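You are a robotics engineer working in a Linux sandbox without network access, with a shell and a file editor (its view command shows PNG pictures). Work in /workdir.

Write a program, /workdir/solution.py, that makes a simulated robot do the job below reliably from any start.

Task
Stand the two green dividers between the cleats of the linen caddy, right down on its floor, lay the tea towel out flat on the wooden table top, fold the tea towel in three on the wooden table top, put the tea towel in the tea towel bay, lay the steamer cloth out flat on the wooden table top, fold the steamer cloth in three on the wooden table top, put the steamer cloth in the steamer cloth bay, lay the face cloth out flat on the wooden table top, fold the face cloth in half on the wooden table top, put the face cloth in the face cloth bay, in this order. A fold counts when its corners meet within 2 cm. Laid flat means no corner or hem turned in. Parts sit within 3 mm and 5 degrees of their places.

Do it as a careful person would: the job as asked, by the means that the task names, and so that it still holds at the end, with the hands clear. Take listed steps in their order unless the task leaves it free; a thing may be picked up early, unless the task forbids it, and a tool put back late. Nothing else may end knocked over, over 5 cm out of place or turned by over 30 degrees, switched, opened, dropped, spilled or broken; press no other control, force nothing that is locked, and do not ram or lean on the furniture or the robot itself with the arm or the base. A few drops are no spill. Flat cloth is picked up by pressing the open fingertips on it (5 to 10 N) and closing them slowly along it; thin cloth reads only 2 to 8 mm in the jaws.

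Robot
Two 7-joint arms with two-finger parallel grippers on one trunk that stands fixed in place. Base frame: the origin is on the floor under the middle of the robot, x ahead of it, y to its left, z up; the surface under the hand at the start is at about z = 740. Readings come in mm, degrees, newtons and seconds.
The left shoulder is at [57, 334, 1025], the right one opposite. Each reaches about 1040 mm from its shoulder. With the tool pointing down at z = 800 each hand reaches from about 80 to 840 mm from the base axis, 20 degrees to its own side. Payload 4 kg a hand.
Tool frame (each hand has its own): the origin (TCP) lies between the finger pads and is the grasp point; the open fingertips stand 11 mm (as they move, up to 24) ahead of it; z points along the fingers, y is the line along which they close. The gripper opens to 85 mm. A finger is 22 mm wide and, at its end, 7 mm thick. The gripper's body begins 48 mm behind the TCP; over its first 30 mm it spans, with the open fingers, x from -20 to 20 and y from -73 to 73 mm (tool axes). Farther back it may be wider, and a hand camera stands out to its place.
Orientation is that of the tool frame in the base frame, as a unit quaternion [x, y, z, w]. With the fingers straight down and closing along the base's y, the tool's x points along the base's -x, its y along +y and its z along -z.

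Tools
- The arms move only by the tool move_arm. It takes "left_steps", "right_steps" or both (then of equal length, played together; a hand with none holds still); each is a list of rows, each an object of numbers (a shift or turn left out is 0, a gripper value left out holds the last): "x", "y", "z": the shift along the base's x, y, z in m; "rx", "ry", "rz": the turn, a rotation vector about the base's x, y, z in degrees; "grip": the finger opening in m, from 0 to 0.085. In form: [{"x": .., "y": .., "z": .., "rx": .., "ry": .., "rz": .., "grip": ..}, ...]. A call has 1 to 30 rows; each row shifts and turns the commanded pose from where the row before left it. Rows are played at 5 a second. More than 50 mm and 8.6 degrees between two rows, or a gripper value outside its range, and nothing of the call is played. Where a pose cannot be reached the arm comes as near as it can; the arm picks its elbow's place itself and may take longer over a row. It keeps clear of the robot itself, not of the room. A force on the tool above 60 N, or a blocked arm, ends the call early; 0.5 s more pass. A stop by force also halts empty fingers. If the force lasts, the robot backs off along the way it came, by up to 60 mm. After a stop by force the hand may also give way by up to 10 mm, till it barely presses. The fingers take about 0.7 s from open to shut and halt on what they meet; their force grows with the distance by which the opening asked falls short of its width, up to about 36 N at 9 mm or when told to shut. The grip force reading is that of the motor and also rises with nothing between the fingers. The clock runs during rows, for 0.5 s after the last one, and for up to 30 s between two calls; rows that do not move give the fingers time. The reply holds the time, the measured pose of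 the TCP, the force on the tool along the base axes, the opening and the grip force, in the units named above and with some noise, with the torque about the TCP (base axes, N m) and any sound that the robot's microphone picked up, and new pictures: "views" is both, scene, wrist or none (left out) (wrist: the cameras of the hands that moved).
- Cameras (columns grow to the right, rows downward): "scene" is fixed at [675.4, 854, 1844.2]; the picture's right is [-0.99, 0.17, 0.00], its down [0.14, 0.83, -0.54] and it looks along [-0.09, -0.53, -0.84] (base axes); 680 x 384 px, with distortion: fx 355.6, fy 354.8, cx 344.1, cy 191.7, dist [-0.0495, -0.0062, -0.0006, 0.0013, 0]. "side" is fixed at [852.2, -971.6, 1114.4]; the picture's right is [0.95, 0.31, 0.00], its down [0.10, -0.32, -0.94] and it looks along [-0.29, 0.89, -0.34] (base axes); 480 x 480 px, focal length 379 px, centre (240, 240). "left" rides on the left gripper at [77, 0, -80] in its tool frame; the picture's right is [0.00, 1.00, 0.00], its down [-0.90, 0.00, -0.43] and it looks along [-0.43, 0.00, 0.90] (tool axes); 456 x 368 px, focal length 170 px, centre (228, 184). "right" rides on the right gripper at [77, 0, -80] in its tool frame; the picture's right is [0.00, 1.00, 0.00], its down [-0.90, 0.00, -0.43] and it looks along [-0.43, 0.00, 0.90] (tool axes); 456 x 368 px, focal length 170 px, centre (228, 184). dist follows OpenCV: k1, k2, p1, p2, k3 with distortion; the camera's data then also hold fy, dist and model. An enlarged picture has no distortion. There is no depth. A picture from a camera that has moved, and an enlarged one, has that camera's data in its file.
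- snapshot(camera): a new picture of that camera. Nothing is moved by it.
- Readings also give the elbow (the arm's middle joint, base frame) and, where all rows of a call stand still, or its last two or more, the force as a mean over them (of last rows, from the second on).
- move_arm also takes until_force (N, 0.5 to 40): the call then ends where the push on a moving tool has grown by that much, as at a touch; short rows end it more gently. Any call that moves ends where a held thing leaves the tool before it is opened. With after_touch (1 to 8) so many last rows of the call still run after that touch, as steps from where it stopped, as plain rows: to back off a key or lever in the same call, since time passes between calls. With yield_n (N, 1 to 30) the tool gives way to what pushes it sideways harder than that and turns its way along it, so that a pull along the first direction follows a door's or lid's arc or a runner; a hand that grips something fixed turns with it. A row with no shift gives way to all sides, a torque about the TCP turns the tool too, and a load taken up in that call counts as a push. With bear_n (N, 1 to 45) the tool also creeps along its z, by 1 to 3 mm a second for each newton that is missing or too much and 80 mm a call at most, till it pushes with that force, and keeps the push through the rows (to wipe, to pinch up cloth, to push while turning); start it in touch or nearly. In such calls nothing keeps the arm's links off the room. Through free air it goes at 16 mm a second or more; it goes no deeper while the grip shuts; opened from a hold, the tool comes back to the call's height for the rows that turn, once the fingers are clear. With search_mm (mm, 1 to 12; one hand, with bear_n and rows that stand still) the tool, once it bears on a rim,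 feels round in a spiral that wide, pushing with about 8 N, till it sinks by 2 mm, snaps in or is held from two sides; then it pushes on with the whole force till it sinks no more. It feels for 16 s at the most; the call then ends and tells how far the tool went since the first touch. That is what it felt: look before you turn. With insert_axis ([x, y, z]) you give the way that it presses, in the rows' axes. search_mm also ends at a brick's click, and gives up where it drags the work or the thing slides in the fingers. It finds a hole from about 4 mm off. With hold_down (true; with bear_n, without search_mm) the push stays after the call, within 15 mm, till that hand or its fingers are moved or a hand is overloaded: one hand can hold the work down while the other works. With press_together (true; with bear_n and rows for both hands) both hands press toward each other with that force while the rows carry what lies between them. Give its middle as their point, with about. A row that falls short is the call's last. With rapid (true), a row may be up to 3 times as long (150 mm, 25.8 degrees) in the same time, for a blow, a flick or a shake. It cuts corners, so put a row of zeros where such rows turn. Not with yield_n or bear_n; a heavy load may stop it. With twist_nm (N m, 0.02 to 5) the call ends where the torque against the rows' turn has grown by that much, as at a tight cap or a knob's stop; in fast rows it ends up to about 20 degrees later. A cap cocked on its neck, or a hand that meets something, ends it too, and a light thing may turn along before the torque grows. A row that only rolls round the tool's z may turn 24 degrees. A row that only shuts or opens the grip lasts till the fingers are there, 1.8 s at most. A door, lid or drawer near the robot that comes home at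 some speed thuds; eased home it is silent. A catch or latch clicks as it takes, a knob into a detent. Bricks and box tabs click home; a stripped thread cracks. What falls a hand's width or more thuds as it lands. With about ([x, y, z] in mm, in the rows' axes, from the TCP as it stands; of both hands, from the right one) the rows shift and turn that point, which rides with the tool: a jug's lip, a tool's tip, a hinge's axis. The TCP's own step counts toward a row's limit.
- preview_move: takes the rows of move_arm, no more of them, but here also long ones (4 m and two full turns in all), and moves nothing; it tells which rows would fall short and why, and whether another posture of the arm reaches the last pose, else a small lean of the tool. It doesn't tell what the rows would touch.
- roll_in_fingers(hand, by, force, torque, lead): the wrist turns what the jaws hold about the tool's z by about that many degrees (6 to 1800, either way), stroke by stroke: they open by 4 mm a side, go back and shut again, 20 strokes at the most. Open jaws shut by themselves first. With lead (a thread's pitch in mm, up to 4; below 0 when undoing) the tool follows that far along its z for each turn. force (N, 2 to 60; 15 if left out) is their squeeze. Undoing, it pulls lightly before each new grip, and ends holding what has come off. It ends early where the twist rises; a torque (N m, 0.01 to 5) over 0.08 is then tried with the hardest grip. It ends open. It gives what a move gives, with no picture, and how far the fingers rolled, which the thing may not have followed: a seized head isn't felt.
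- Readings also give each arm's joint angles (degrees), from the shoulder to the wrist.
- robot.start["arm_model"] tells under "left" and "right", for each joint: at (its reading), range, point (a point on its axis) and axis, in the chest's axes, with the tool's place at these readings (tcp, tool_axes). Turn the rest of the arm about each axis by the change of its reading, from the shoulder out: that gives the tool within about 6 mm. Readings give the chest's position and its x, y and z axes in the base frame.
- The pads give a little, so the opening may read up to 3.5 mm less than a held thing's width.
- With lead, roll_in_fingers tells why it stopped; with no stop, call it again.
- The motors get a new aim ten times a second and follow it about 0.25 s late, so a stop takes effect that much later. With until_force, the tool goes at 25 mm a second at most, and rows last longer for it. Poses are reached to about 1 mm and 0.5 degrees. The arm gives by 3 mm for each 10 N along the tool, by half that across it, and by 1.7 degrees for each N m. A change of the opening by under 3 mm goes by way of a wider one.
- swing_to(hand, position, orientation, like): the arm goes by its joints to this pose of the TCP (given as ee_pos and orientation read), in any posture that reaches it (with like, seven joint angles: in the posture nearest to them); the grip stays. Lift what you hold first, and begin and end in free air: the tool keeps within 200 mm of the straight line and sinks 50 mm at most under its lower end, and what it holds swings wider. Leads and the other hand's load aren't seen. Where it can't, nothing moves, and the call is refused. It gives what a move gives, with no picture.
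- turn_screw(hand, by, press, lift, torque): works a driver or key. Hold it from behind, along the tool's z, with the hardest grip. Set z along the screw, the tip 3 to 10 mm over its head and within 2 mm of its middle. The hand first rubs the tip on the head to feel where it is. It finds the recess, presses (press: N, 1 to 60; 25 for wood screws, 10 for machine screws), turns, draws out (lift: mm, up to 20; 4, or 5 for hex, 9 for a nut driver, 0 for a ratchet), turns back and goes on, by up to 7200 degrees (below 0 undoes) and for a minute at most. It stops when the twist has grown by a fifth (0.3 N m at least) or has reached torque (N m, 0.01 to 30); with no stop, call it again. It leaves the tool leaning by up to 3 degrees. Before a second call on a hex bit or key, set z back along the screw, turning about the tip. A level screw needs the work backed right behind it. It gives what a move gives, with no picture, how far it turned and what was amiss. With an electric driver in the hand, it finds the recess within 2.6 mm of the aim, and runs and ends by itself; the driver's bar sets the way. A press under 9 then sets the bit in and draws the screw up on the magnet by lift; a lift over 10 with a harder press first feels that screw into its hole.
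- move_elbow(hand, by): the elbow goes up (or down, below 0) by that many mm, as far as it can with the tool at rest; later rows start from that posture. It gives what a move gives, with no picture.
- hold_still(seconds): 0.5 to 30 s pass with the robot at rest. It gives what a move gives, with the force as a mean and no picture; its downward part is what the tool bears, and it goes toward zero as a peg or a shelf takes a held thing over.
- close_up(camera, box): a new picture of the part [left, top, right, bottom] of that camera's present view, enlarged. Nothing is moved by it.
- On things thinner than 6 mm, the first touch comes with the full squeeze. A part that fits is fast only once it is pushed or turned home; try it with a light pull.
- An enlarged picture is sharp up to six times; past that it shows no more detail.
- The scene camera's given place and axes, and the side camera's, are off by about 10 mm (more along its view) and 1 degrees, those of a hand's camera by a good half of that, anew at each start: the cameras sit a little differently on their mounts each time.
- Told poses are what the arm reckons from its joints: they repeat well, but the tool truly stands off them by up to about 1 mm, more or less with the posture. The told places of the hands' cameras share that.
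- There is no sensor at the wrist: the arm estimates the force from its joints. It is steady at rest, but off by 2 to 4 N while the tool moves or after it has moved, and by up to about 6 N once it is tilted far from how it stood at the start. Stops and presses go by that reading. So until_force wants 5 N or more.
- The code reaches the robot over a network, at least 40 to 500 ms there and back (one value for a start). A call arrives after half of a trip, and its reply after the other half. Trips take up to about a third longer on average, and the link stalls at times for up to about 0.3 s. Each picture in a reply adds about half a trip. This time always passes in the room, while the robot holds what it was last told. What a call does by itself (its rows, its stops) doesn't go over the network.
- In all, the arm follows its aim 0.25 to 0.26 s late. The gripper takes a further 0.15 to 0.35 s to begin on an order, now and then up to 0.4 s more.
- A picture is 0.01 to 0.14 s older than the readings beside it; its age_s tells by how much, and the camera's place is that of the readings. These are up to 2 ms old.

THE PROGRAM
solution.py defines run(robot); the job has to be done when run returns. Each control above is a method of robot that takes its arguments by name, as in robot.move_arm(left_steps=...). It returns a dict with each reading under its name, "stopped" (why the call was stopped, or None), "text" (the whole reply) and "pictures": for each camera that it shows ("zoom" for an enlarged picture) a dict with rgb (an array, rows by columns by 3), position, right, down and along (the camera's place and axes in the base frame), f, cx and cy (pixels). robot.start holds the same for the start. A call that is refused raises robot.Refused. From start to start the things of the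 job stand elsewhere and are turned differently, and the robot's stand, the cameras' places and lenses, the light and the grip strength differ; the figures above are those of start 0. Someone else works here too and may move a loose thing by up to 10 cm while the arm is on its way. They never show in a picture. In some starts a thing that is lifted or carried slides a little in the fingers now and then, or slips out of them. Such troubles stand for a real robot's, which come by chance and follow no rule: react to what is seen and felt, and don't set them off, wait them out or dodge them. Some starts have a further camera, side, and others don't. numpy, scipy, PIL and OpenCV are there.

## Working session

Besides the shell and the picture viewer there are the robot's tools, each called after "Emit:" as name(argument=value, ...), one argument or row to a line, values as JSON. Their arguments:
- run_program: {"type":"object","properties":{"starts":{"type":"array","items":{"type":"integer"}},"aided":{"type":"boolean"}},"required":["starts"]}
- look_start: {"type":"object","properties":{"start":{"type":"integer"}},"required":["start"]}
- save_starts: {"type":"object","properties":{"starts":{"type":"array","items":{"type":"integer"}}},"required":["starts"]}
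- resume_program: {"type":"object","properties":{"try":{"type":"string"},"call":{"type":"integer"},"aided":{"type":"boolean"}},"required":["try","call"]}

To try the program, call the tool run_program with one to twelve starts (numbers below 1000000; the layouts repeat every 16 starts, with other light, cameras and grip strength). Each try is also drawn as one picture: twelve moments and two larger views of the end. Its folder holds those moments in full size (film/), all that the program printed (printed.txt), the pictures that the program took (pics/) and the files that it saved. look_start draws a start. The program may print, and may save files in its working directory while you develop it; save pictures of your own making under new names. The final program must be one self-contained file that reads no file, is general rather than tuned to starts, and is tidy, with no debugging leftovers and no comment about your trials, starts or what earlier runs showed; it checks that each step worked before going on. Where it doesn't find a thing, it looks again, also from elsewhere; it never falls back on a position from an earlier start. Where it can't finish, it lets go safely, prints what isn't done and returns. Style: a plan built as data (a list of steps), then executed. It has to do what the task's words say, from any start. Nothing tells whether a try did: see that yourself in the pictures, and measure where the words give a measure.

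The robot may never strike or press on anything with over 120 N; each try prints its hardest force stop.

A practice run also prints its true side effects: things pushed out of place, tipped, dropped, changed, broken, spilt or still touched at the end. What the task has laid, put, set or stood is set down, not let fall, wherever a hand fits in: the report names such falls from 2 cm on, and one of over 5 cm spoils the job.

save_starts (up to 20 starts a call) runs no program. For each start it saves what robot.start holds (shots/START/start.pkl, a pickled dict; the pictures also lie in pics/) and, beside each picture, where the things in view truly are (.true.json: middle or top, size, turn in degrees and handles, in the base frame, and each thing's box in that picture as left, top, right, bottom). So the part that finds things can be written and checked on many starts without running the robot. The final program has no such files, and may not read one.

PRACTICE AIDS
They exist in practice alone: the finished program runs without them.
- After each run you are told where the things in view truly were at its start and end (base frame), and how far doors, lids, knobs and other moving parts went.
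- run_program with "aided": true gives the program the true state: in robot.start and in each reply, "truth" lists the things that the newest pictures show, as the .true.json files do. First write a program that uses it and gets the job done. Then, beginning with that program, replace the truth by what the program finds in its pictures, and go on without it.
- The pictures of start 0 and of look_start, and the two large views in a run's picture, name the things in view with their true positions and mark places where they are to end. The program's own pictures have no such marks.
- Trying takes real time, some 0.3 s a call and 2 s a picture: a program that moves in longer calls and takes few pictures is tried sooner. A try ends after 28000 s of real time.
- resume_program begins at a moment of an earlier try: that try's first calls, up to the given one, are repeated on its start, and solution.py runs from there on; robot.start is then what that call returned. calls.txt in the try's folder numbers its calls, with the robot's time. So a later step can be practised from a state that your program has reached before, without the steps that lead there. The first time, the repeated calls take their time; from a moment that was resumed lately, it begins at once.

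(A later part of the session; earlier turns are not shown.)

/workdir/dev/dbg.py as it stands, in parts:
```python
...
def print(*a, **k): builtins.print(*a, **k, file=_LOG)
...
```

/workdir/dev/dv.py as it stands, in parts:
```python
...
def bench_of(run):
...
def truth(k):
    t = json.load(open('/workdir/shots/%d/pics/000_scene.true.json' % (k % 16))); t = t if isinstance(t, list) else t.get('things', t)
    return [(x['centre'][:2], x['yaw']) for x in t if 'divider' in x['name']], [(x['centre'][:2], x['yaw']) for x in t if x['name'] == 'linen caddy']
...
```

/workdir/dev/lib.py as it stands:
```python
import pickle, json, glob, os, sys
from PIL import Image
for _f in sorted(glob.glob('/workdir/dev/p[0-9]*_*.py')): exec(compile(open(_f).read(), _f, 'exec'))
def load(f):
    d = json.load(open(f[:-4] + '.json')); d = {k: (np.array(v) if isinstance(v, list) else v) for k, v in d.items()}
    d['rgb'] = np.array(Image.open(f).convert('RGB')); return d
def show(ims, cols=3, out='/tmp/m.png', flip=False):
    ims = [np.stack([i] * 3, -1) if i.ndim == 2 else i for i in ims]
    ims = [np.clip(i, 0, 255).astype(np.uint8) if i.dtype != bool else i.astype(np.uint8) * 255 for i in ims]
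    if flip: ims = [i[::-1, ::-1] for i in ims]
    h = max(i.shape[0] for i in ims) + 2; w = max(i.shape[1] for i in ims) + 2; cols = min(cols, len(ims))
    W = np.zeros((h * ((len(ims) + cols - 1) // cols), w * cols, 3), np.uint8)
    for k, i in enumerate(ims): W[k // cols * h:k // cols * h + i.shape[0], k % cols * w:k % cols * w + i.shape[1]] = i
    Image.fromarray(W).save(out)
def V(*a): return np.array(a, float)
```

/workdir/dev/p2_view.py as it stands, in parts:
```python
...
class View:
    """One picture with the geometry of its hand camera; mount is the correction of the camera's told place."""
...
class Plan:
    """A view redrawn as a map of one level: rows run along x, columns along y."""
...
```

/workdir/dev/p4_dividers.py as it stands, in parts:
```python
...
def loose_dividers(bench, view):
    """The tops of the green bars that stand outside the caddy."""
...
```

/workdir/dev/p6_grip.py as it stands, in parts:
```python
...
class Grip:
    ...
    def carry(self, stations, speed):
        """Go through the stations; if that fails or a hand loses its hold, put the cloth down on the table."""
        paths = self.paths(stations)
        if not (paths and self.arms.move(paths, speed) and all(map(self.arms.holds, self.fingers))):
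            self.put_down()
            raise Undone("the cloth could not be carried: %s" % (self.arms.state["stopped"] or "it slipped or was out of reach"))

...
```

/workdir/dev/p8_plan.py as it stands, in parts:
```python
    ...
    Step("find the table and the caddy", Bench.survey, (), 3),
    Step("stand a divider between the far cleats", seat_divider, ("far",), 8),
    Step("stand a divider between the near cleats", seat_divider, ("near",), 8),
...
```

```bash
cd /workdir; cat > dev/folds.py <<'E'
import pickle,sys,glob,numpy as np,itertools
def mism(name,c):
    c=np.array(c,float)[:,:2]
    if 'face' in name:
        best=min(((np.linalg.norm(c[a]-c[b]),np.linalg.norm(c[x]-c[y])) for a,b,x,y in ((0,1,2,3),(0,3,1,2),(0,2,1,3))),key=max)
        return 'meet %d %d'%best
    return 'sides %s'%[round(np.linalg.norm(c[k]-c[k-1])) for k in range(4)]
for f in sorted(glob.glob('/workdir/runs/%s_start*/looks.pkl'%sys.argv[1])):
    D=pickle.load(open(f,'rb')); k=f.split('start')[1].split('/')[0]
    for i,d in enumerate(D):
        if d['step'] in('fold','stow') and d['truth'] and d['truth']['lies_open']<0.7 and (len(sys.argv)<3 or sys.argv[2] in d['name']):
            if d['step']=='stow' and not d['bay']: continue
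            print(k,i,d['name'][:3],d['step'],'o%.2f'%d['truth']['lies_open'],mism(d['name'],d['truth']['own_corners']),str(np.array(d['truth']['own_corners']).astype(int).tolist()).replace(' ',''))
E
python3 dev/folds.py 033 tea; python3 dev/folds.py 033 ste; python3 dev/folds.py 033 fac; python3 -c "
import pickle
D=pickle.load(open('/workdir/runs/033_start38/looks.pkl','rb')); print(D[22]['truth'])"
```

```text
33 16 tea fold o0.35 sides [113, 247, 135, 248] [[471,107,754],[498,353,741],[364,369,742],[359,121,744]]
33 18 tea stow o0.33 sides [107, 252, 114, 240] [[428,-239,754],[432,13,747],[318,14,748],[322,-226,755]]
34 10 ste fold o0.38 sides [104, 252, 98, 233] [[452,73,748],[437,325,748],[341,307,744],[348,74,745]]
34 18 ste fold o0.38 sides [102, 250, 82, 254] [[456,79,743],[416,326,743],[334,317,746],[355,64,746]]
34 25 ste fold o0.38 sides [94, 243, 98, 251] [[454,68,753],[443,311,742],[345,312,747],[360,61,745]]
34 27 ste stow o0.34 sides [72, 242, 82, 225] [[522,-280,753],[524,-38,748],[442,-36,759],[453,-261,748]]
35 17 tea fold o0.34 sides [123, 250, 133, 244] [[475,-34,750],[482,216,744],[349,219,744],[352,-25,742]]
35 19 tea stow o0.29 sides [97, 246, 123, 242] [[468,-392,753],[493,-147,749],[371,-134,748],[372,-376,762]]
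35 28 ste fold o0.40 sides [245, 101, 246, 89] [[450,-21,747],[349,-18,741],[366,227,741],[455,224,767]]
36 10 tea fold o0.34 sides [113, 250, 117, 253] [[477,-26,753],[489,224,754],[372,232,741],[364,-21,741]]
36 12 tea stow o0.39 sides [94, 227, 39, 235] [[458,-364,750],[456,-137,766],[482,-108,760],[376,-318,747]]
36 21 tea fold o0.33 sides [118, 241, 118, 252] [[468,-22,755],[475,219,749],[357,228,744],[350,-24,745]]
36 23 tea stow o0.33 sides [110, 236, 108, 240] [[462,-386,765],[472,-150,763],[365,-133,748],[353,-373,756]]
36 34 ste fold o0.41 sides [100, 253, 103, 244] [[450,-23,742],[453,230,743],[350,228,741],[350,-16,741]]
36 40 ste fold o0.35 sides [228, 79, 242, 92] [[432,233,755],[353,230,746],[364,-12,741],[454,6,742]]
36 42 ste stow o0.33 sides [223, 70, 233, 80] [[610,-135,760],[541,-148,761],[535,-381,747],[612,-358,755]]
38 20 tea fold o0.34 sides [117, 250, 120, 247] [[364,-34,741],[354,216,746],[474,221,745],[481,-26,757]]
38 22 tea stow o0.31 sides [142, 126, 100, 251] [[410,-249,747],[379,-127,753],[479,-122,751],[480,-373,770]]
38 28 ste fold o0.40 sides [103, 255, 92, 247] [[460,-32,743],[460,223,749],[368,219,741],[357,-28,750]]
40 6 ste fold o0.37 sides [250, 77, 251, 105] [[371,-13,748],[448,-15,747],[461,236,741],[356,237,745]]
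40 11 ste fold o0.35 sides [85, 240, 85, 248] [[445,-29,758],[438,211,752],[353,217,741],[360,-31,747]]
40 13 ste stow o0.32 sides [55, 242, 63, 243] [[611,-381,763],[613,-139,759],[550,-132,747],[556,-375,746]]
40 34 tea fold o0.33 sides [117, 249, 116, 250] [[482,225,757],[495,-24,763],[379,-34,741],[365,216,744]]
40 36 tea stow o0.33 sides [109, 249, 111, 243] [[487,-137,758],[461,-385,763],[350,-380,747],[378,-139,747]]
41 24 tea fold o0.33 sides [117, 252, 116, 251] [[354,310,749],[354,58,747],[470,53,752],[471,304,750]]
41 26 tea stow o0.34 sides [113, 246, 103, 245] [[363,-31,757],[362,-277,749],[464,-288,768],[475,-43,753]]
41 32 ste fold o0.35 sides [92, 253, 85, 248] [[460,73,754],[439,325,742],[354,328,741],[368,80,745]]
41 34 ste stow o0.34 sides [78, 250, 79, 244] [[615,-287,763],[617,-37,748],[538,-30,751],[538,-274,749]]
42 20 tea fold o0.33 sides [121, 247, 120, 240] [[361,229,745],[359,-18,744],[479,-25,754],[481,215,755]]
42 22 tea stow o0.32 sides [120, 240, 119, 238] [[261,-137,759],[269,-377,757],[388,-386,760],[380,-148,749]]
43 9 ste fold o0.33 sides [68, 249, 84, 246] [[441,313,752],[451,64,756],[367,65,741],[373,311,741]]
43 11 ste stow o0.31 sides [62, 237, 71, 248] [[506,-29,752],[513,-266,762],[442,-271,753],[444,-23,749]]
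44 25 tea fold o0.33 sides [125, 250, 121, 251] [[358,315,742],[366,65,741],[487,64,743],[483,315,744]]
44 27 tea stow o0.32 sides [117, 120, 163, 245] [[366,-40,754],[372,-160,747],[480,-282,749],[483,-37,749]]
44 36 ste fold o0.38 sides [242, 83, 253, 92] [[422,323,764],[339,314,743],[362,62,742],[452,83,758]]
44 38 ste stow o0.34 sides [246, 67, 235, 91] [[616,-31,765],[551,-46,760],[534,-280,762],[625,-277,759]]
46 5 ste fold o0.36 sides [255, 82, 248, 93] [[442,241,749],[360,235,746],[368,-13,742],[461,-13,741]]
46 7 ste stow o0.34 sides [255, 70, 206, 97] [[611,-129,757],[542,-140,758],[523,-345,746],[612,-384,751]]
34 10 ste fold o0.38 sides [104, 252, 98, 233] [[452,73,748],[437,325,748],[341,307,744],[348,74,745]]
34 18 ste fold o0.38 sides [102, 250, 82, 254] [[456,79,743],[416,326,743],[334,317,746],[355,64,746]]
34 25 ste fold o0.38 sides [94, 243, 98, 251] [[454,68,753],[443,311,742],[345,312,747],[360,61,745]]
34 27 ste stow o0.34 sides [72, 242, 82, 225] [[522,-280,753],[524,-38,748],[442,-36,759],[453,-261,748]]
35 28 ste fold o0.40 sides [245, 101, 246, 89] [[450,-21,747],[349,-18,741],[366,227,741],[455,224,767]]
36 34 ste fold o0.41 sides [100, 253, 103, 244] [[450,-23,742],[453,230,743],[350,228,741],[350,-16,741]]
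36 40 ste fold o0.35 sides [228, 79, 242, 92] [[432,233,755],[353,230,746],[364,-12,741],[454,6,742]]
36 42 ste stow o0.33 sides [223, 70, 233, 80] [[610,-135,760],[541,-148,761],[535,-381,747],[612,-358,755]]
38 28 ste fold o0.40 sides [103, 255, 92, 247] [[460,-32,743],[460,223,749],[368,219,741],[357,-28,750]]
40 6 ste fold o0.37 sides [250, 77, 251, 105] [[371,-13,748],[448,-15,747],[461,236,741],[356,237,745]]
40 11 ste fold o0.35 sides [85, 240, 85, 248] [[445,-29,758],[438,211,752],[353,217,741],[360,-31,747]]
40 13 ste stow o0.32 sides [55, 242, 63, 243] [[611,-381,763],[613,-139,759],[550,-132,747],[556,-375,746]]
41 32 ste fold o0.35 sides [92, 253, 85, 248] [[460,73,754],[439,325,742],[354,328,741],[368,80,745]]
41 34 ste stow o0.34 sides [78, 250, 79, 244] [[615,-287,763],[617,-37,748],[538,-30,751],[538,-274,749]]
43 9 ste fold o0.33 sides [68, 249, 84, 246] [[441,313,752],[451,64,756],[367,65,741],[373,311,741]]
43 11 ste stow o0.31 sides [62, 237, 71, 248] [[506,-29,752],[513,-266,762],[442,-271,753],[444,-23,749]]
44 36 ste fold o0.38 sides [242, 83, 253, 92] [[422,323,764],[339,314,743],[362,62,742],[452,83,758]]
44 38 ste stow o0.34 sides [246, 67, 235, 91] [[616,-31,765],[551,-46,760],[534,-280,762],[625,-277,759]]
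46 5 ste fold o0.36 sides [255, 82, 248, 93] [[442,241,749],[360,235,746],[368,-13,742],[461,-13,741]]
46 7 ste stow o0.34 sides [255, 70, 206, 97] [[611,-129,757],[542,-140,758],[523,-345,746],[612,-384,751]]
35 7 fac fold o0.51 meet 12 11 [[485,-32,743],[497,-31,743],[475,213,755],[464,212,748]]
35 9 fac stow o0.53 meet 16 6 [[773,-378,749],[789,-379,749],[791,-135,762],[786,-139,755]]
38 9 fac fold o0.51 meet 10 5 [[481,-32,749],[484,216,748],[479,215,743],[471,-32,743]]
38 11 fac stow o0.51 meet 8 11 [[769,-379,755],[788,-133,753],[777,-133,749],[761,-378,749]]
40 25 fac fold o0.52 meet 5 4 [[486,-38,750],[481,-38,743],[486,210,744],[490,208,759]]
40 27 fac stow o0.49 meet 13 26 [[756,-390,753],[743,-388,749],[760,-140,749],[786,-147,761]]
41 14 fac fold o0.51 meet 12 13 [[476,61,745],[475,309,752],[462,312,743],[464,62,743]]
41 16 fac stow o0.55 meet 22 25 [[788,-283,749],[786,-35,753],[761,-32,749],[766,-278,749]]
43 21 fac fold o0.51 meet 13 13 [[455,76,744],[457,322,743],[469,328,745],[468,80,751]]
43 23 fac stow o0.53 meet 31 10 [[657,-288,750],[687,-43,749],[693,-35,753],[688,-282,749]]
44 11 fac fold o0.52 meet 5 11 [[494,88,753],[470,334,743],[459,338,743],[490,92,743]]
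44 13 fac stow o0.53 meet 6 17 [[781,-281,759],[767,-39,755],[781,-29,749],[778,-275,749]]
46 21 fac fold o0.51 meet 7 8 [[487,-20,747],[480,-18,743],[462,230,743],[469,226,746]]
46 23 fac stow o0.51 meet 10 9 [[790,-382,752],[781,-376,749],[782,-129,749],[788,-136,754]]
{'name': 'tea towel', 'centre': [427.0, -244.0, 754.0], 'corners': [[480.0, -373.0, 770.0], [479.0, -121.0, 747.0], [379.0, -127.0, 753.0], [364.0, -377.0, 759.0]], 'top_z': 789.0, 'own_corners': [[410.0, -249.0, 747.0], [379.0, -127.0, 753.0], [479.0, -122.0, 751.0], [480.0, -373.0, 770.0]], 'lies_open': 0.31}
```

```bash
cd /workdir; cat > dev/stows.py <<'E'
import pickle,sys,glob,numpy as np,re
for f in sorted(glob.glob('/workdir/runs/%s_start*/log.txt'%sys.argv[1])):
    L=open(f).read().split('\n'); k=f.split('start')[1].split('/')[0]; last=''
    for i,l in enumerate(L):
        if l.startswith('LOOK'): last=l; 
        if l.startswith('OPEN stow'):
            st=[x for x in L[:i] if x.startswith('STROKE')][-1]
            nt=[x for x in L[i:] if x.startswith('NOTE')][:1]
            print(k,last.split()[1],last.split()[3][:3],re.search(r'sides \[[^]]*\]',last).group(0),l[10:],nt[0][10:] if nt else '',st[12:].replace(' ',''))
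E
python3 dev/stows.py 033 | sort -k3,3 -s
```

```text
35 8 fac sides [128. 250. 125. 249.] [6.8, 5.6]  [(5.2, 22), (5.6, 22)] [('left',[351.0,179.0],-86,4),('right',[364.0,-20.0],-86,4)]turn-4end[696.-259.]cost109
38 10 fac sides [129. 253. 128. 251.] [6.8, 6.8]  [(4.4, 39), (4.8, 38)] [('left',[351.0,194.0],-91,4),('right',[348.0,-7.0],-91,4)]turn1end[692.-256.]cost108
40 26 fac sides [125. 253. 129. 249.] [4.9, 7.7]  [(4.9, 33), (4.9, 33)] [('left',[360.0,189.0],-90,4),('right',[360.0,-10.0],-90,4)]turn-1end[692.-260.]cost108
41 15 fac sides [129. 252. 125. 253.] [6.3, 4.8]  [(4.8, 35), (4.8, 36)] [('left',[345.0,286.0],89,4),('right',[341.0,83.0],89,4)]turn1end[693.-161.]cost73
43 22 fac sides [128. 254. 125. 250.] [7.9, 6.5]  [(5.2, 28), (4.9, 28)] [('left',[339.0,306.0],89,4),('right',[336.0,106.0],89,4)]turn1end[592.-156.]cost33
44 12 fac sides [129. 255. 128. 249.] [8.0, 8.8]  [(6.0, 21), (8.4, 27)] [('left',[344.0,300.0],95,4),('right',[361.0,101.0],95,4)]turn-5end[691.-157.]cost74
46 22 fac sides [132. 254. 122. 250.] [6.7, 8.1]  [(5.6, 18), (5.3, 24)] [('left',[343.0,197.0],-88,4),('right',[351.0,-3.0],-88,4)]turn-2end[692.-255.]cost108
34 26 ste sides [ 90. 256. 100. 258.] [2.7, 10.0]  [(2.7, 22), (9.7, 20)] [('left',[338.0,288.0],94,4),('right',[354.0,80.0],94,4)]turn-5end[459.-156.]cost35
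36 41 ste sides [ 88. 262.  89. 252.] [5.5, 4.4]  [(2.9, 33), (2.9, 26)] [('left',[346.0,208.0],-87,4),('right',[357.0,6.0],-87,4)]turn-3end[557.-256.]cost33
40 12 ste sides [ 88. 263.  86. 256.] [3.5, 3.5]  [(2.4, 33), (2.8, 33)] [('left',[352.0,193.0],-89,4),('right',[355.0,-13.0],-89,4)]turn-1end[561.-259.]cost33
41 33 ste sides [ 91. 267.  84. 258.] [8.4, 2.7]  [(2.7, 14), (2.4, 36)] [('left',[351.0,300.0],93,4),('right',[361.0,93.0],93,4)]turn-3end[561.-160.]cost34
43 10 ste sides [ 90. 254.  77. 257.] [2.9, 5.2]  [(2.9, 28), (2.9, 28)] [('left',[358.0,285.0],91,4),('right',[361.0,78.0],91,4)]turn-1end[460.-155.]cost34
44 37 ste sides [ 93. 259.  95. 265.] [3.2, 3.6]  [(2.4, 34), (2.4, 35)] [('left',[332.0,300.0],95,4),('right',[350.0,86.0],95,4)]turn-5end[559.-157.]cost35
46 6 ste sides [ 85. 261.  89. 258.] [5.9, 10.4]  [(2.8, 24), (10.4, 22)] [('left',[353.0,212.0],-87,4),('right',[365.0,4.0],-87,4)]turn-4end[560.-256.]cost33
33 17 tea sides [125. 266. 137. 260.] [5.9, 2.6]  [(3.3, 33), (2.6, 32)] [('left',[355.0,349.0],88,4),('right',[347.0,139.0],88,4)]turn2end[335.-106.]cost34
35 18 tea sides [129. 252. 135. 260.] [6.8, 10.4]  [(3.6, 22), (3.6, 22)] [('left',[346.0,201.0],-89,4),('right',[349.0,-10.0],-89,4)]turn-1end[389.-257.]cost33
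36 11 tea sides [133. 250. 130. 266.] [2.4, 9.7]  [(2.4, 34), (9.2, 32)] [('left',[358.0,216.0],-92,4),('right',[349.0,0.0],-92,4)]turn2end[382.-256.]cost34
36 22 tea sides [126. 249. 132. 263.] [3.5, 6.8]  [(3.3, 34), (3.5, 33)] [('left',[343.0,213.0],-90,4),('right',[342.0,-0.0],-90,4)]turn1end[382.-256.]cost33
38 21 tea sides [133. 258. 130. 259.] [4.8, 2.9]  [(2.9, 38), (2.3, 38)] [('left',[341.0,189.0],-88,4),('right',[347.0,-20.0],-88,4)]turn-1end[386.-258.]cost33
40 35 tea sides [125. 261. 128. 261.] [3.1, 5.9]  [(2.8, 33), (3.5, 33)] [('left',[358.0,194.0],-86,4),('right',[374.0,-17.0],-86,4)]turn-5end[385.-257.]cost33
41 25 tea sides [132. 262. 126. 258.] [3.6, 3.3]  [(3.3, 36), (3.3, 36)] [('left',[343.0,289.0],89,4),('right',[340.0,81.0],89,4)]turn1end[386.-159.]cost34
42 21 tea sides [128. 262. 125. 257.] [5.0, 7.3]  [(3.3, 38), (6.3, 20)] [('left',[356.0,212.0],-92,4),('right',[351.0,6.0],-92,4)]turn2end[286.-258.]cost80
44 26 tea sides [127. 260. 126. 257.] [6.0, 8.8]  [(5.2, 22), (8.4, 31)] [('left',[349.0,293.0],91,4),('right',[354.0,86.0],91,4)]turn-1end[384.-157.]cost34
```

```bash
cd /workdir; S=230 H=160 python3 dev/looks.py 6 033/38:20-22 033/44:25-27 033/36:10-12 033/40:34-36 033/46:5-7 033/34:25-27 033/41:14-16 033/43:21-23
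```

```text
(no output)
```

View /tmp/m.png

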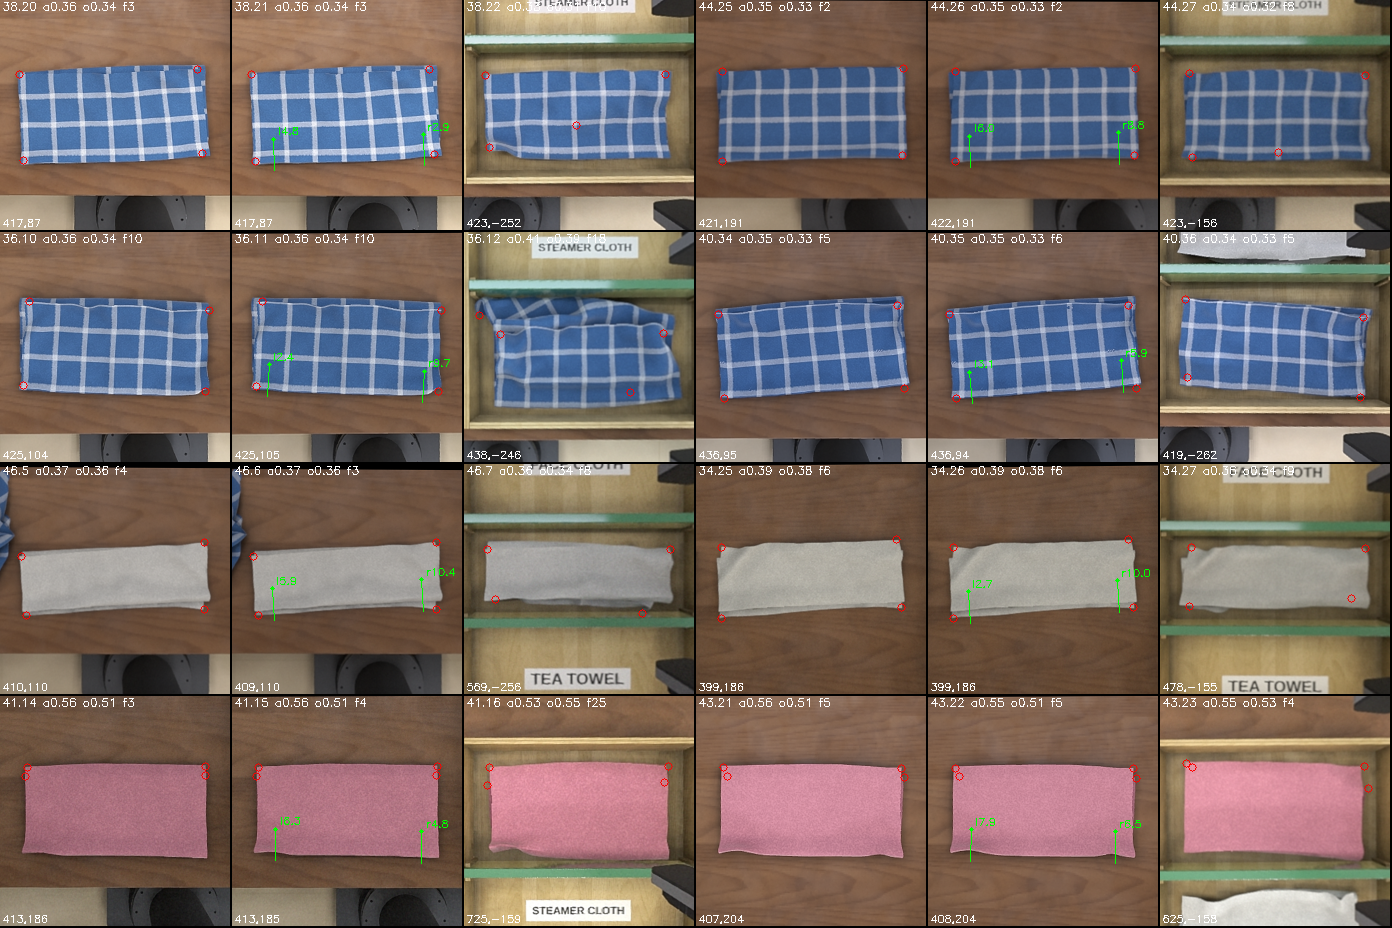

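```bash
cd /workdir; ls runs/033_start32/pics | head -40 | tr '\n' ' '; sed -n 30,37p runs/033_start32/calls.txt | cut -c1-150; grep -l "left the tool" runs/*/log.txt | wc -l; grep -H "left the tool" runs/0[123]*/log.txt | cut -d: -f1 | sort | uniq -c | tr '\n' ' '; cat dev/mont.py dev/dv.py dev/lib.py
```

```text
000_left.json 000_left.png 000_right.json 000_right.png 000_scene.json 000_scene.png 000_side.json 000_side.png 005_left.json 005_left.png 006_right.json 006_right.png 008_left.json 008_left.png 009_right.json 009_right.png 012_left.json 012_left.png 013_right.json 013_right.png 015_left.json 015_left.png 016_right.json 016_right.png 023_right.json 023_right.png 024_right.json 024_right.png 026_right.json 026_right.png 029_right.json 029_right.png 030_zoom.json 030_zoom.png 033_right.json 033_right.png 045_right.json 045_right.png 046_right.json 046_right.png 30 56.0 s move_arm
31 57.1 s move_arm
32 58.8 s move_arm
33 60.8 s move_arm
34 62.7 s move_arm
35 65.8 s move_arm
36 66.0 s snapshot
37 66.5 s snapshot
31
      1 runs/017_start11/log.txt       1 runs/017_start3/log.txt       1 runs/017_start6/log.txt       1 runs/017_start9/log.txt       1 runs/018_start21/log.txt       1 runs/018_start23/log.txt       1 runs/023_start16/log.txt       1 runs/023_start17/log.txt       1 runs/023_start18/log.txt       1 runs/023_start19/log.txt       1 runs/023_start21/log.txt       1 runs/023_start24/log.txt       4 runs/023_start30/log.txt       3 runs/023_start31/log.txt       1 runs/024_start18/log.txt       1 runs/025_start18/log.txt       1 runs/026_start18/log.txt       1 runs/030_start18/log.txt       1 runs/033_start32/log.txt       2 runs/033_start33/log.txt       2 runs/033_start34/log.txt       1 runs/033_start36/log.txt       1 runs/033_start38/log.txt       2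 runs/033_start40/log.txt       4 runs/033_start41/log.txt       2 runs/033_start42/log.txt       1 runs/033_start44/log.txt       4 runs/033_start46/log.txt import sys
from PIL import Image, ImageDraw
def mont(files, out='/tmp/m.png', cols=3, scale=1.0):
    ims=[Image.open(f).convert('RGB') for f in files]
    ims=[i.resize((int(i.width*scale),int(i.height*scale)),Image.LANCZOS) for i in ims]
    w=max(i.width for i in ims);h=max(i.height for i in ims)
    cols=min(cols,len(ims))
    W=Image.new('RGB',(w*cols,h*((len(ims)+cols-1)//cols)))
    for k,(i,f) in enumerate(zip(ims,files)):
        d=ImageDraw.Draw(i); t=f.split('/')[-1][:-4]; d.rectangle([0,0,6*len(t)+4,12],fill=(0,0,0)); d.text((2,0),t,fill=(255,255,0))
        W.paste(i,((k%cols)*w,(k//cols)*h))
    W.save(out)
if __name__=='__main__':
    mont(sys.argv[3:],cols=int(sys.argv[1]),scale=float(sys.argv[2]))
exec(open('/workdir/dev/lib.py').read())
class B: pass
def bench_of(run):
    cache = '/tmp/bench_%s.pkl' % run
    b = B(); b.z = 740.0
    files = sorted(glob.glob('/workdir/runs/%s/pics/*_right.png' % run))[1:]
    if os.path.exists(cache): b.mount, b.low, b.high, c = pickle.load(open(cache, 'rb')); b.caddy = Box(*c); return b, files
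    pics = [load(f) for f in files[:5]]
    b.low, b.high = find_table([Plan(View(load(f), np.zeros(6)), *ROOM, 740., 4.0) for f in sorted(glob.glob('/workdir/runs/%s/pics/*_left.png' % run))[1:2] + files[:1]])
    caddy = find_caddy(View(pics[0], np.zeros(6)), 740., LABELS); floor = caddy.corners(20)
    b.mount = camera_mount(pics[:4], floor.min(0), floor.max(0), 746., (PINE, GREY))
    b.caddy = find_caddy(View(load(files[5]), b.mount), 740., LABELS) or find_caddy(View(pics[4], b.mount), 740., LABELS)
    pickle.dump((b.mount, b.low, b.high, tuple(b.caddy)), open(cache, 'wb'))
    return b, files
def truth(k):
    t = json.load(open('/workdir/shots/%d/pics/000_scene.true.json' % (k % 16))); t = t if isinstance(t, list) else t.get('things', t)
    return [(x['centre'][:2], x['yaw']) for x in t if 'divider' in x['name']], [(x['centre'][:2], x['yaw']) for x in t if x['name'] == 'linen caddy']
if __name__ == '__main__':
    for k in range(16): print(k, truth(k))
    b, files = bench_of('023_start22')
    print(b.mount, b.caddy)
    for f in files[6:12]:
        print(f[-13:], [(np.round(t.centre), t.angle) for t in loose_dividers(b, View(load(f), b.mount))])
    v = View(load(files[11]), b.mount)
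    plan = Plan(v, (b.low[0] - 60, b.caddy.centre[1]), b.high, 783., 2.0)
    cl = plan.classes
    pal = np.array([(120, 70, 40), (230, 200, 100), (0, 200, 0), (0, 0, 255), (255, 100, 150), (200, 200, 200), (0, 0, 0)])
    show([cv2.resize(plan.rgb[40:330, 50:260], None, fx=2, fy=2), cv2.resize(np.uint8(pal[cl])[40:330, 50:260], None, fx=2, fy=2, interpolation=0)], flip=True)
import pickle, json, glob, os, sys
from PIL import Image
for _f in sorted(glob.glob('/workdir/dev/p[0-9]*_*.py')): exec(compile(open(_f).read(), _f, 'exec'))
def load(f):
    d = json.load(open(f[:-4] + '.json')); d = {k: (np.array(v) if isinstance(v, list) else v) for k, v in d.items()}
    d['rgb'] = np.array(Image.open(f).convert('RGB')); return d
def show(ims, cols=3, out='/tmp/m.png', flip=False):
    ims = [np.stack([i] * 3, -1) if i.ndim == 2 else i for i in ims]
    ims = [np.clip(i, 0, 255).astype(np.uint8) if i.dtype != bool else i.astype(np.uint8) * 255 for i in ims]
    if flip: ims = [i[::-1, ::-1] for i in ims]
    h = max(i.shape[0] for i in ims) + 2; w = max(i.shape[1] for i in ims) + 2; cols = min(cols, len(ims))
    W = np.zeros((h * ((len(ims) + cols - 1) // cols), w * cols, 3), np.uint8)
    for k, i in enumerate(ims): W[k // cols * h:k // cols * h + i.shape[0], k % cols * w:k % cols * w + i.shape[1]] = i
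    Image.fromarray(W).save(out)
def V(*a): return np.array(a, float)
```

```bash
cd /workdir; for r in 023_start30 023_start31 033_start33 033_start34 033_start35 033_start36 033_start38 033_start40 033_start41 033_start42 033_start43 033_start44 033_start46; do echo "== $r"; grep -E "^TROUBLE" runs/$r/log.txt | cut -d' ' -f3- | sed -e 's/lay the \([a-z]*\) [a-z]* out flat/L\1/; s/the cloth could not be carried/carry/; s/; the commanded.*//; s/stand a divider between the//' | cut -c1-120; done; python3 dev/mont.py 3 1 runs/033_start32/pics/0{29,45}_right.png $(ls runs/033_start32/pics/*_right.png | sed -n 16p)
```

```text
== 023_start30
108  near cleats the divider did not go down between the cleats
364 Ltea carry: it slipped or was out of reach
500 Ltea the fingers missed the tea towel
566 Ltea the fingers missed the tea towel
635 Ltea carry: it slipped or was out of reach
== 023_start31
349 put the tea towel in its bay the tea towel does not lie folded in its bay
550 Ltea carry: it slipped or was out of reach
659 Ltea carry: it slipped or was out of reach
862 Ltea the fingers missed the tea towel
895 Ltea carry: it slipped or was out of reach
== 033_start33
688 Lsteamer carry: it slipped or was out of reach
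739 Lsteamer the fingers missed the steamer cloth
== 033_start34
328 Lsteamer the fingers missed the steamer cloth
401 fold the steamer cloth in three the corners of the steamer cloth do not meet
591 fold the steamer cloth in three the corners of the steamer cloth do not meet
783 Lface the fingers missed the face cloth
811 Lface carry: it slipped or was out of reach
844 Lface carry: it slipped or was out of reach
908 Lface the fingers missed the face cloth
939 Lface the fingers missed the face cloth
== 033_start35
58  far cleats no loose divider is to be found
79  far cleats no loose divider is to be found
101  far cleats no loose divider is to be found
874 fold the steamer cloth in three the corners of the steamer cloth do not meet
== 033_start36
456 put the tea towel in its bay the tea towel does not lie folded in its bay
788 Lsteamer the fingers missed the steamer cloth
919 fold the steamer cloth in three the corners of the steamer cloth do not meet
== 033_start38
183 Lface the fingers missed the face cloth
210 Lface carry: it slipped or was out of reach
234 Lface the fingers missed the face cloth
296 Lface the fingers missed the face cloth
781 fold the steamer cloth in three the corners of the steamer cloth do not meet
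920 Lsteamer the fingers missed the steamer cloth
959 Lsteamer the fingers missed the steamer cloth
== 033_start40
281 fold the steamer cloth in three the corners of the steamer cloth do not meet
442 Lface carry: it slipped or was out of reach
669 Lface carry: it slipped or was out of reach
== 033_start41
132  near cleats the divider did not go down between the cleats
244 Lface the fingers missed the face cloth
271 Lface the fingers missed the face cloth
330 Lface carry: it slipped or was out of reach
356 Lface the fingers missed the face cloth
381 Lface the fingers missed the face cloth
410 Lface the fingers missed the face cloth
471 Lface the fingers missed the face cloth
501 Lface the fingers missed the face cloth
== 033_start42
96  near cleats the divider did not go down between the cleats
219 Ltea carry: it slipped or was out of reach
== 033_start43
260 Lsteamer the fingers missed the steamer cloth
466 Lface the fingers missed the face cloth
491 Lface the fingers missed the face cloth
== 033_start44
272 Lface the fingers missed the face cloth
484 Ltea the fingers missed the tea towel
552 Ltea the fingers missed the tea towel
719 Lsteamer carry: it slipped or was out of reach
804 Lsteamer the fingers missed the steamer cloth
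== 033_start46
324 Lface carry: it slipped or was out of reach
381 Lface carry: it slipped or was out of reach
405 Lface the fingers missed the face cloth
429 Lface carry: it slipped or was out of reach
528 Lface carry: it slipped or was out of reach
583 Lface the fingers missed the face cloth
```

View /tmp/m.png

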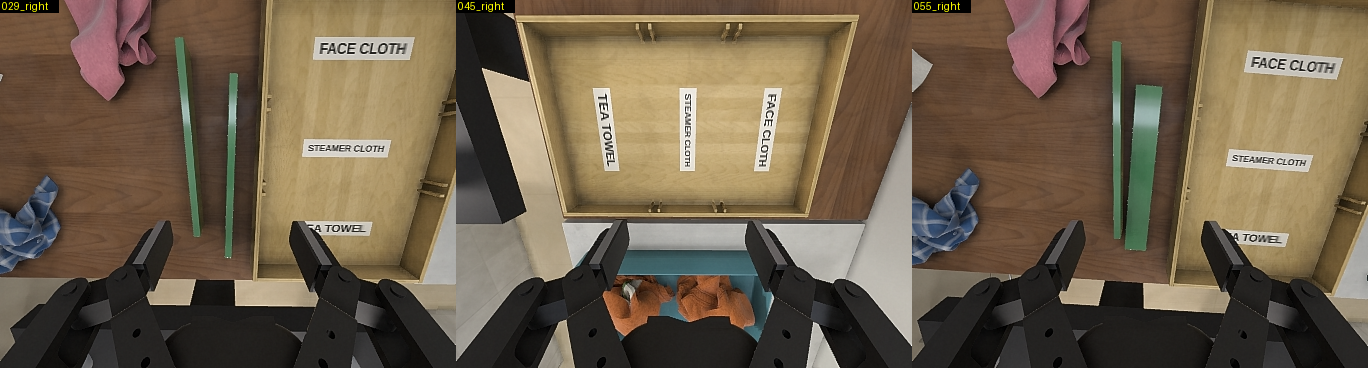

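```bash
cd /workdir; for p in "023_start30 108" "033_start41 132" "033_start42 96"; do set -- $p; echo == $1; grep -B13 -m1 "^TROUBLE" runs/$1/log.txt | sed 's/ j\[.*//; s/real=[0-9]* //' | cut -c1-140; done; grep -m1 -B12 "^TROUBLE" runs/033_start35/log.txt | sed 's/ j\[.*//; s/real=[0-9]* //'; ls runs/033_start35/pics/*_{right,zoom}.png | sort | sed -n 6,30p | xargs -n1 basename | tr '\n' ' '
```

```text
== 023_start30
DONE 82 stand a divider between the far cleats
  #40 t=84.9 move_arm 4  R [579.6, -321.1, 990.3] F[0.0, 0.4, 1.2] o85.1/0
  #43 t=90.1 move_arm 14  R [569.6, 43.3, 1065.8] F[-1.2, -1.0, 0.1] o85.1/0
  #45 t=92.7 move_arm 6  R [578.4, -48.4, 951.5] F[-1.8, -0.7, 0.5] o85.1/0
  #48 t=95.5 move_arm 4  R [585.3, -49.6, 820.2] F[0.4, -0.2, 1.9] o26.0/0
  #49 t=96.7 move_arm 2  R [584.1, -49.6, 815.7] F[-0.3, -1.5, 1.1] o26.0/0
  #50 t=98.0 move_arm 2  R [584.5, -49.9, 816.5] F[0.1, -0.6, 0.0] o26.0/0
  #52 t=100.6 move_arm 6 {'until_force': 7} R [584.1, -50.2, 787.9] F[1.0, -0.9, 2.7] o26.0/0
  #53 t=101.8 move_arm 2  R [585.2, -50.0, 788.5] F[-0.8, -0.6, 1.5] o26.0/0
  #54 t=103.5 move_arm 2  R [585.0, -50.1, 788.6] F[-0.5, -1.8, 1.3] o12.0/32
  #55 t=105.6 move_arm 14  R [562.6, -108.4, 850.3] F[0.6, 0.0, 1.7] o0.0/26
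     STOP stopped in row 7 (right hand): the held thing left the tool; the commanded pose is now the measured one
  #56 t=107.7 move_arm 3  R [561.8, -107.7, 920.5] F[0.2, -1.9, 0.6] o29.9/0
TROUBLE Trouble 108 stand a divider between the near cleats the divider did not go down between the cleats
== 033_start41
  #57 t=109.3 move_arm 2  R [558.9, 159.7, 815.9] F[-0.9, 1.0, -1.1] o23.1/0
  #59 t=111.8 move_arm 6 {'until_force': 7} R [559.4, 159.7, 787.6] F[0.3, -1.6, 2.3] o23.1/0
  #60 t=113.0 move_arm 2  R [559.7, 159.8, 788.3] F[-1.7, -1.8, 1.1] o23.1/0
  #61 t=114.8 move_arm 2  R [559.6, 159.7, 788.4] F[-2.3, -1.5, 0.9] o12.0/36
  #62 t=118.9 move_arm 16  R [506.7, -162.1, 844.5] F[0.2, 2.5, 1.6] o12.0/35
  #63 t=120.1 move_arm 2  R [506.4, -161.4, 843.6] F[1.7, 0.6, 1.4] o12.0/36
  #64 t=123.0 move_arm 11 {'until_force': 14} R [504.3, -159.2, 830.1] F[0.2, 0.1, 3.0] o12.0/36
     STOP stopped in row 10 (right hand): the force on the tool changed by as much as was asked; the commanded pose now 
  #65 t=125.1 move_arm 6  R [520.8, -160.7, 849.9] F[-0.2, 1.9, -0.8] o12.0/36
  #66 t=128.6 move_arm 14  R [560.1, 160.2, 814.3] F[2.1, 0.3, 1.6] o12.0/36
  #67 t=130.7 move_arm 6 {'until_force': 9} R [559.6, 159.4, 796.5] F[0.1, 0.5, -0.2] o12.0/36
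     STOP stopped in row 6 (right hand): the force on the tool changed by as much as was asked; the commanded pose now l
  #68 t=132.5 move_arm 3  R [559.5, 159.2, 866.7] F[-1.1, 0.3, 1.7] o30.0/0
TROUBLE Trouble 132 stand a divider between the near cleats the divider did not go down between the cleats
== 033_start42
  #47 t=80.8 move_arm 4  R [407.6, -63.5, 951.2] F[-0.7, -0.6, 2.4] o85.1/0
  #50 t=82.9 move_arm 4  R [409.6, -61.7, 819.1] F[0.9, -1.3, 1.8] o22.8/0
  #51 t=83.8 move_arm 2  R [411.0, -61.9, 815.2] F[1.3, -1.7, 1.3] o22.8/0
  #52 t=84.8 move_arm 2  R [409.7, -62.7, 815.4] F[0.9, -1.1, 1.5] o23.1/0
  #53 t=85.7 move_arm 2  R [411.1, -61.8, 815.4] F[0.1, -1.4, 1.3] o22.8/0
  #55 t=87.6 move_arm 6 {'until_force': 7} R [409.7, -62.0, 787.9] F[0.9, -3.6, 2.2] o22.8/0
  #56 t=88.5 move_arm 2  R [410.7, -62.4, 788.2] F[0.6, -3.5, 2.2] o22.8/0
  #57 t=89.5 move_arm 2  R [410.6, -62.6, 787.0] F[0.9, -3.3, 1.9] o22.8/0
  #58 t=90.4 move_arm 2  R [409.4, -62.2, 787.3] F[1.2, -3.4, 2.1] o22.8/0
  #59 t=92.0 move_arm 2  R [409.4, -62.2, 787.3] F[1.3, -3.5, 2.4] o11.9/38
  #60 t=94.0 move_arm 15  R [410.5, -133.6, 850.5] F[1.4, -1.4, 2.4] o0.0/30
     STOP stopped in row 8 (right hand): the held thing left the tool; the commanded pose is now the measured one
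  #61 t=95.9 move_arm 3  R [410.1, -133.1, 920.3] F[1.2, -2.7, -0.3] o30.0/0
TROUBLE Trouble 96 stand a divider between the near cleats the divider did not go down between the cleats
  #15 t=31.9 move_arm 11 {'until_force': 7} L [633.4, 336.2, 765.7] F[-0.9, 0.0, 0.8] o0.0/16
     STOP stopped in row 7 (left hand): the force on the tool changed by as much as was asked; the commanded pose now li
  #16 t=33.4 move_arm 4  L [634.0, 337.2, 936.3] F[-1.8, 0.4, -0.1] o0.0/16
DONE 33 find the table and the caddy
  #17 t=40.1 move_arm 22  R [579.7, -312.4, 991.9] F[0.1, -1.0, 0.1] o85.2/0
  #20 t=44.4 move_arm 14  R [546.9, -25.9, 1067.6] F[0.7, -1.2, 1.2] o85.2/0
  #22 t=46.6 move_arm 6  R [562.4, 21.6, 951.6] F[-1.0, -1.0, 0.5] o85.2/0
  #24 t=49.0 move_arm 6  R [561.4, -39.5, 953.3] F[-0.7, -0.6, 2.3] o85.2/0
  #26 t=51.2 move_arm 6  R [586.8, 4.6, 952.0] F[-0.9, -1.7, 0.8] o85.2/0
  #28 t=53.4 move_arm 6  R [574.9, -39.7, 952.9] F[-1.0, -1.1, 1.4] o85.2/0
  #30 t=55.6 move_arm 6  R [598.0, -2.3, 951.9] F[-0.2, -0.9, 0.3] o85.2/0
  #32 t=57.8 move_arm 6  R [575.7, -40.2, 953.5] F[-0.9, -0.5, 0.5] o85.2/0
TROUBLE Trouble 58 stand a divider between the far cleats no loose divider is to be found
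023_right.png 024_right.png 026_right.png 029_right.png 031_right.png 033_right.png 036_right.png 038_right.png 040_right.png 043_right.png 044_right.png 046_right.png 049_right.png 051_right.png 053_right.png 056_right.png 058_right.png 060_right.png 063_right.png 064_right.png 066_right.png 069_right.png 071_right.png 073_right.png 076_right.png 
```

```bash
cd /workdir; for p in "023_start30" "033_start42"; do grep -A14 -m1 "^TROUBLE" runs/$p/log.txt | sed 's/ j\[.*//; s/real=[0-9]* //' | cut -c1-110 | tail -12;  ls runs/$p/pics/*_{right,zoom}.png | sort | sed -n 14,26p | xargs -n1 basename | tr '\n' ' '; done
```

```text
  #60 t=115.7 move_arm 14  R [569.5, 44.2, 1066.4] F[0.5, -0.7, 0.5] o85.1/0
  #62 t=118.4 move_arm 6  R [579.2, -44.6, 951.2] F[-0.7, 0.0, 1.9] o85.1/0
  #65 t=121.6 move_arm 4  R [586.5, -46.3, 820.1] F[0.2, -0.5, 1.4] o26.0/0
  #66 t=122.9 move_arm 2  R [586.7, -47.4, 816.6] F[0.5, -1.0, 1.3] o26.0/0
  #67 t=124.1 move_arm 2  R [585.8, -46.5, 815.8] F[0.7, 0.4, 1.4] o26.0/0
  #69 t=126.7 move_arm 6 {'until_force': 7} R [586.4, -47.0, 788.5] F[0.0, -0.7, 2.0] o25.5/0
  #70 t=128.0 move_arm 2  R [586.0, -46.0, 788.6] F[0.8, -0.9, 1.4] o26.0/0
  #71 t=129.2 move_arm 2  R [586.6, -47.3, 788.0] F[0.9, -0.4, 0.5] o26.0/0
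  #72 t=130.5 move_arm 2  R [586.1, -46.2, 788.1] F[0.3, -0.9, 0.5] o26.0/0
  #73 t=132.1 move_arm 2  R [586.1, -46.3, 787.9] F[0.0, -0.7, 0.6] o12.0/32
  #74 t=135.8 move_arm 14  R [503.2, -258.3, 844.7] F[-1.1, -0.3, 0.8] o12.0/32
  #75 t=137.0 move_arm 2  R [504.6, -257.5, 844.1] F[-1.3, -0.4, 1.8] o12.0/32
054_right.png 057_right.png 059_right.png 060_zoom.png 065_right.png 074_right.png 075_right.png 078_right.png 080_right.png 081_zoom.png 086_right.png 102_right.png 107_zoom.png   #65 t=102.5 move_arm 14  R [441.5, -22.9, 1065.8] F[1.0, -1.5, 2.6] o85.1/0
  #67 t=104.4 move_arm 6  R [394.6, -60.2, 950.5] F[0.6, -0.3, 1.7] o85.1/0
  #70 t=105.9 move_arm 4  R [413.0, -61.5, 819.2] F[0.7, -0.8, 1.4] o22.8/0
  #71 t=106.9 move_arm 2  R [411.4, -61.7, 815.9] F[0.8, -0.7, 1.3] o22.8/0
  #72 t=107.8 move_arm 2  R [412.6, -61.9, 814.9] F[0.7, -0.9, 1.2] o22.8/0
  #73 t=108.8 move_arm 2  R [411.7, -61.8, 816.0] F[1.5, -1.9, 0.8] o22.8/0
  #75 t=110.6 move_arm 6 {'until_force': 7} R [412.4, -61.6, 787.2] F[1.0, -0.8, 1.5] o22.8/0
  #76 t=111.5 move_arm 2  R [412.0, -62.4, 787.6] F[0.8, -0.3, 1.4] o22.8/0
  #77 t=112.9 move_arm 2  R [412.0, -62.4, 787.7] F[0.8, -0.5, 1.4] o11.9/38
  #78 t=116.5 move_arm 15  R [407.3, -259.8, 843.8] F[1.1, -3.2, 1.9] o11.9/38
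  #79 t=117.4 move_arm 2  R [406.6, -259.6, 843.3] F[1.6, -3.2, 1.1] o11.9/38
  #80 t=120.2 move_arm 11 {'until_force': 14} R [404.0, -257.3, 824.1] F[3.7, -4.1, 0.8] o11.9/38
055_right.png 057_right.png 060_right.png 061_zoom.png 066_right.png 077_right.png 078_right.png 081_right.png 084_right.png 085_zoom.png 090_right.png 104_right.png 114_zoom.png 
```

```bash
cd /workdir; cat > /tmp/a.py <<'E'
exec(open('/workdir/dev/dv.py').read().split("if __name__")[0])
b,files=bench_of('033_start35'); print(truth(35),b.caddy)
ims=[]
for f in files[6:13]:
    v=View(load(f),b.mount); print(f[-13:],np.round(v.eye),[(np.round(t.centre).tolist(),t.angle) for t in loose_dividers(b,v)])
for f in files[7:10]:
    v=View(load(f),b.mount); plan=Plan(v,(330,-120),(800,130),783.,1.0); pal = np.array([(120, 70, 40), (230, 200, 100), (0, 200, 0), (0, 0, 255), (255, 100, 150), (200, 200, 200), (0, 0, 0)])
    ims+=[plan.rgb,np.uint8(pal[plan.classes])]
show(ims,6,flip=True)
E
python3 /tmp/a.py
```

```text
([([476.0, 71.0], 150.0), ([514.0, -41.0], 2.0)], [([585.0, -260.0], -90.0)]) Box(centre=array([ 585.17476696, -260.70946744]), angle=np.float64(-0.1720663290568461), size=(481.0, 316.0))
026_right.png [ 609.  -35. 1159.] [([514.0, -42.0], 2), ([567.0, 16.0], 148)]
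029_right.png [ 611.  -17. 1044.] [([488.0, 63.0], 148), ([570.0, -40.0], 0)]
031_right.png [ 623.  -48. 1045.] [([514.0, -42.0], 2), ([593.0, -1.0], 147)]
033_right.png [ 635.  -34. 1044.] [([535.0, 36.0], 149), ([581.0, -40.0], 178)]
036_right.png [ 636.  -50. 1045.] [([518.0, -42.0], 2), ([603.0, -7.0], 146)]
038_right.png [ 645.  -44. 1043.] [([540.0, 33.0], 149), ([583.0, -40.0], 178)]
040_right.png [ 637.  -51. 1045.] [([518.0, -42.0], 2), ([603.0, -7.0], 146)]
```

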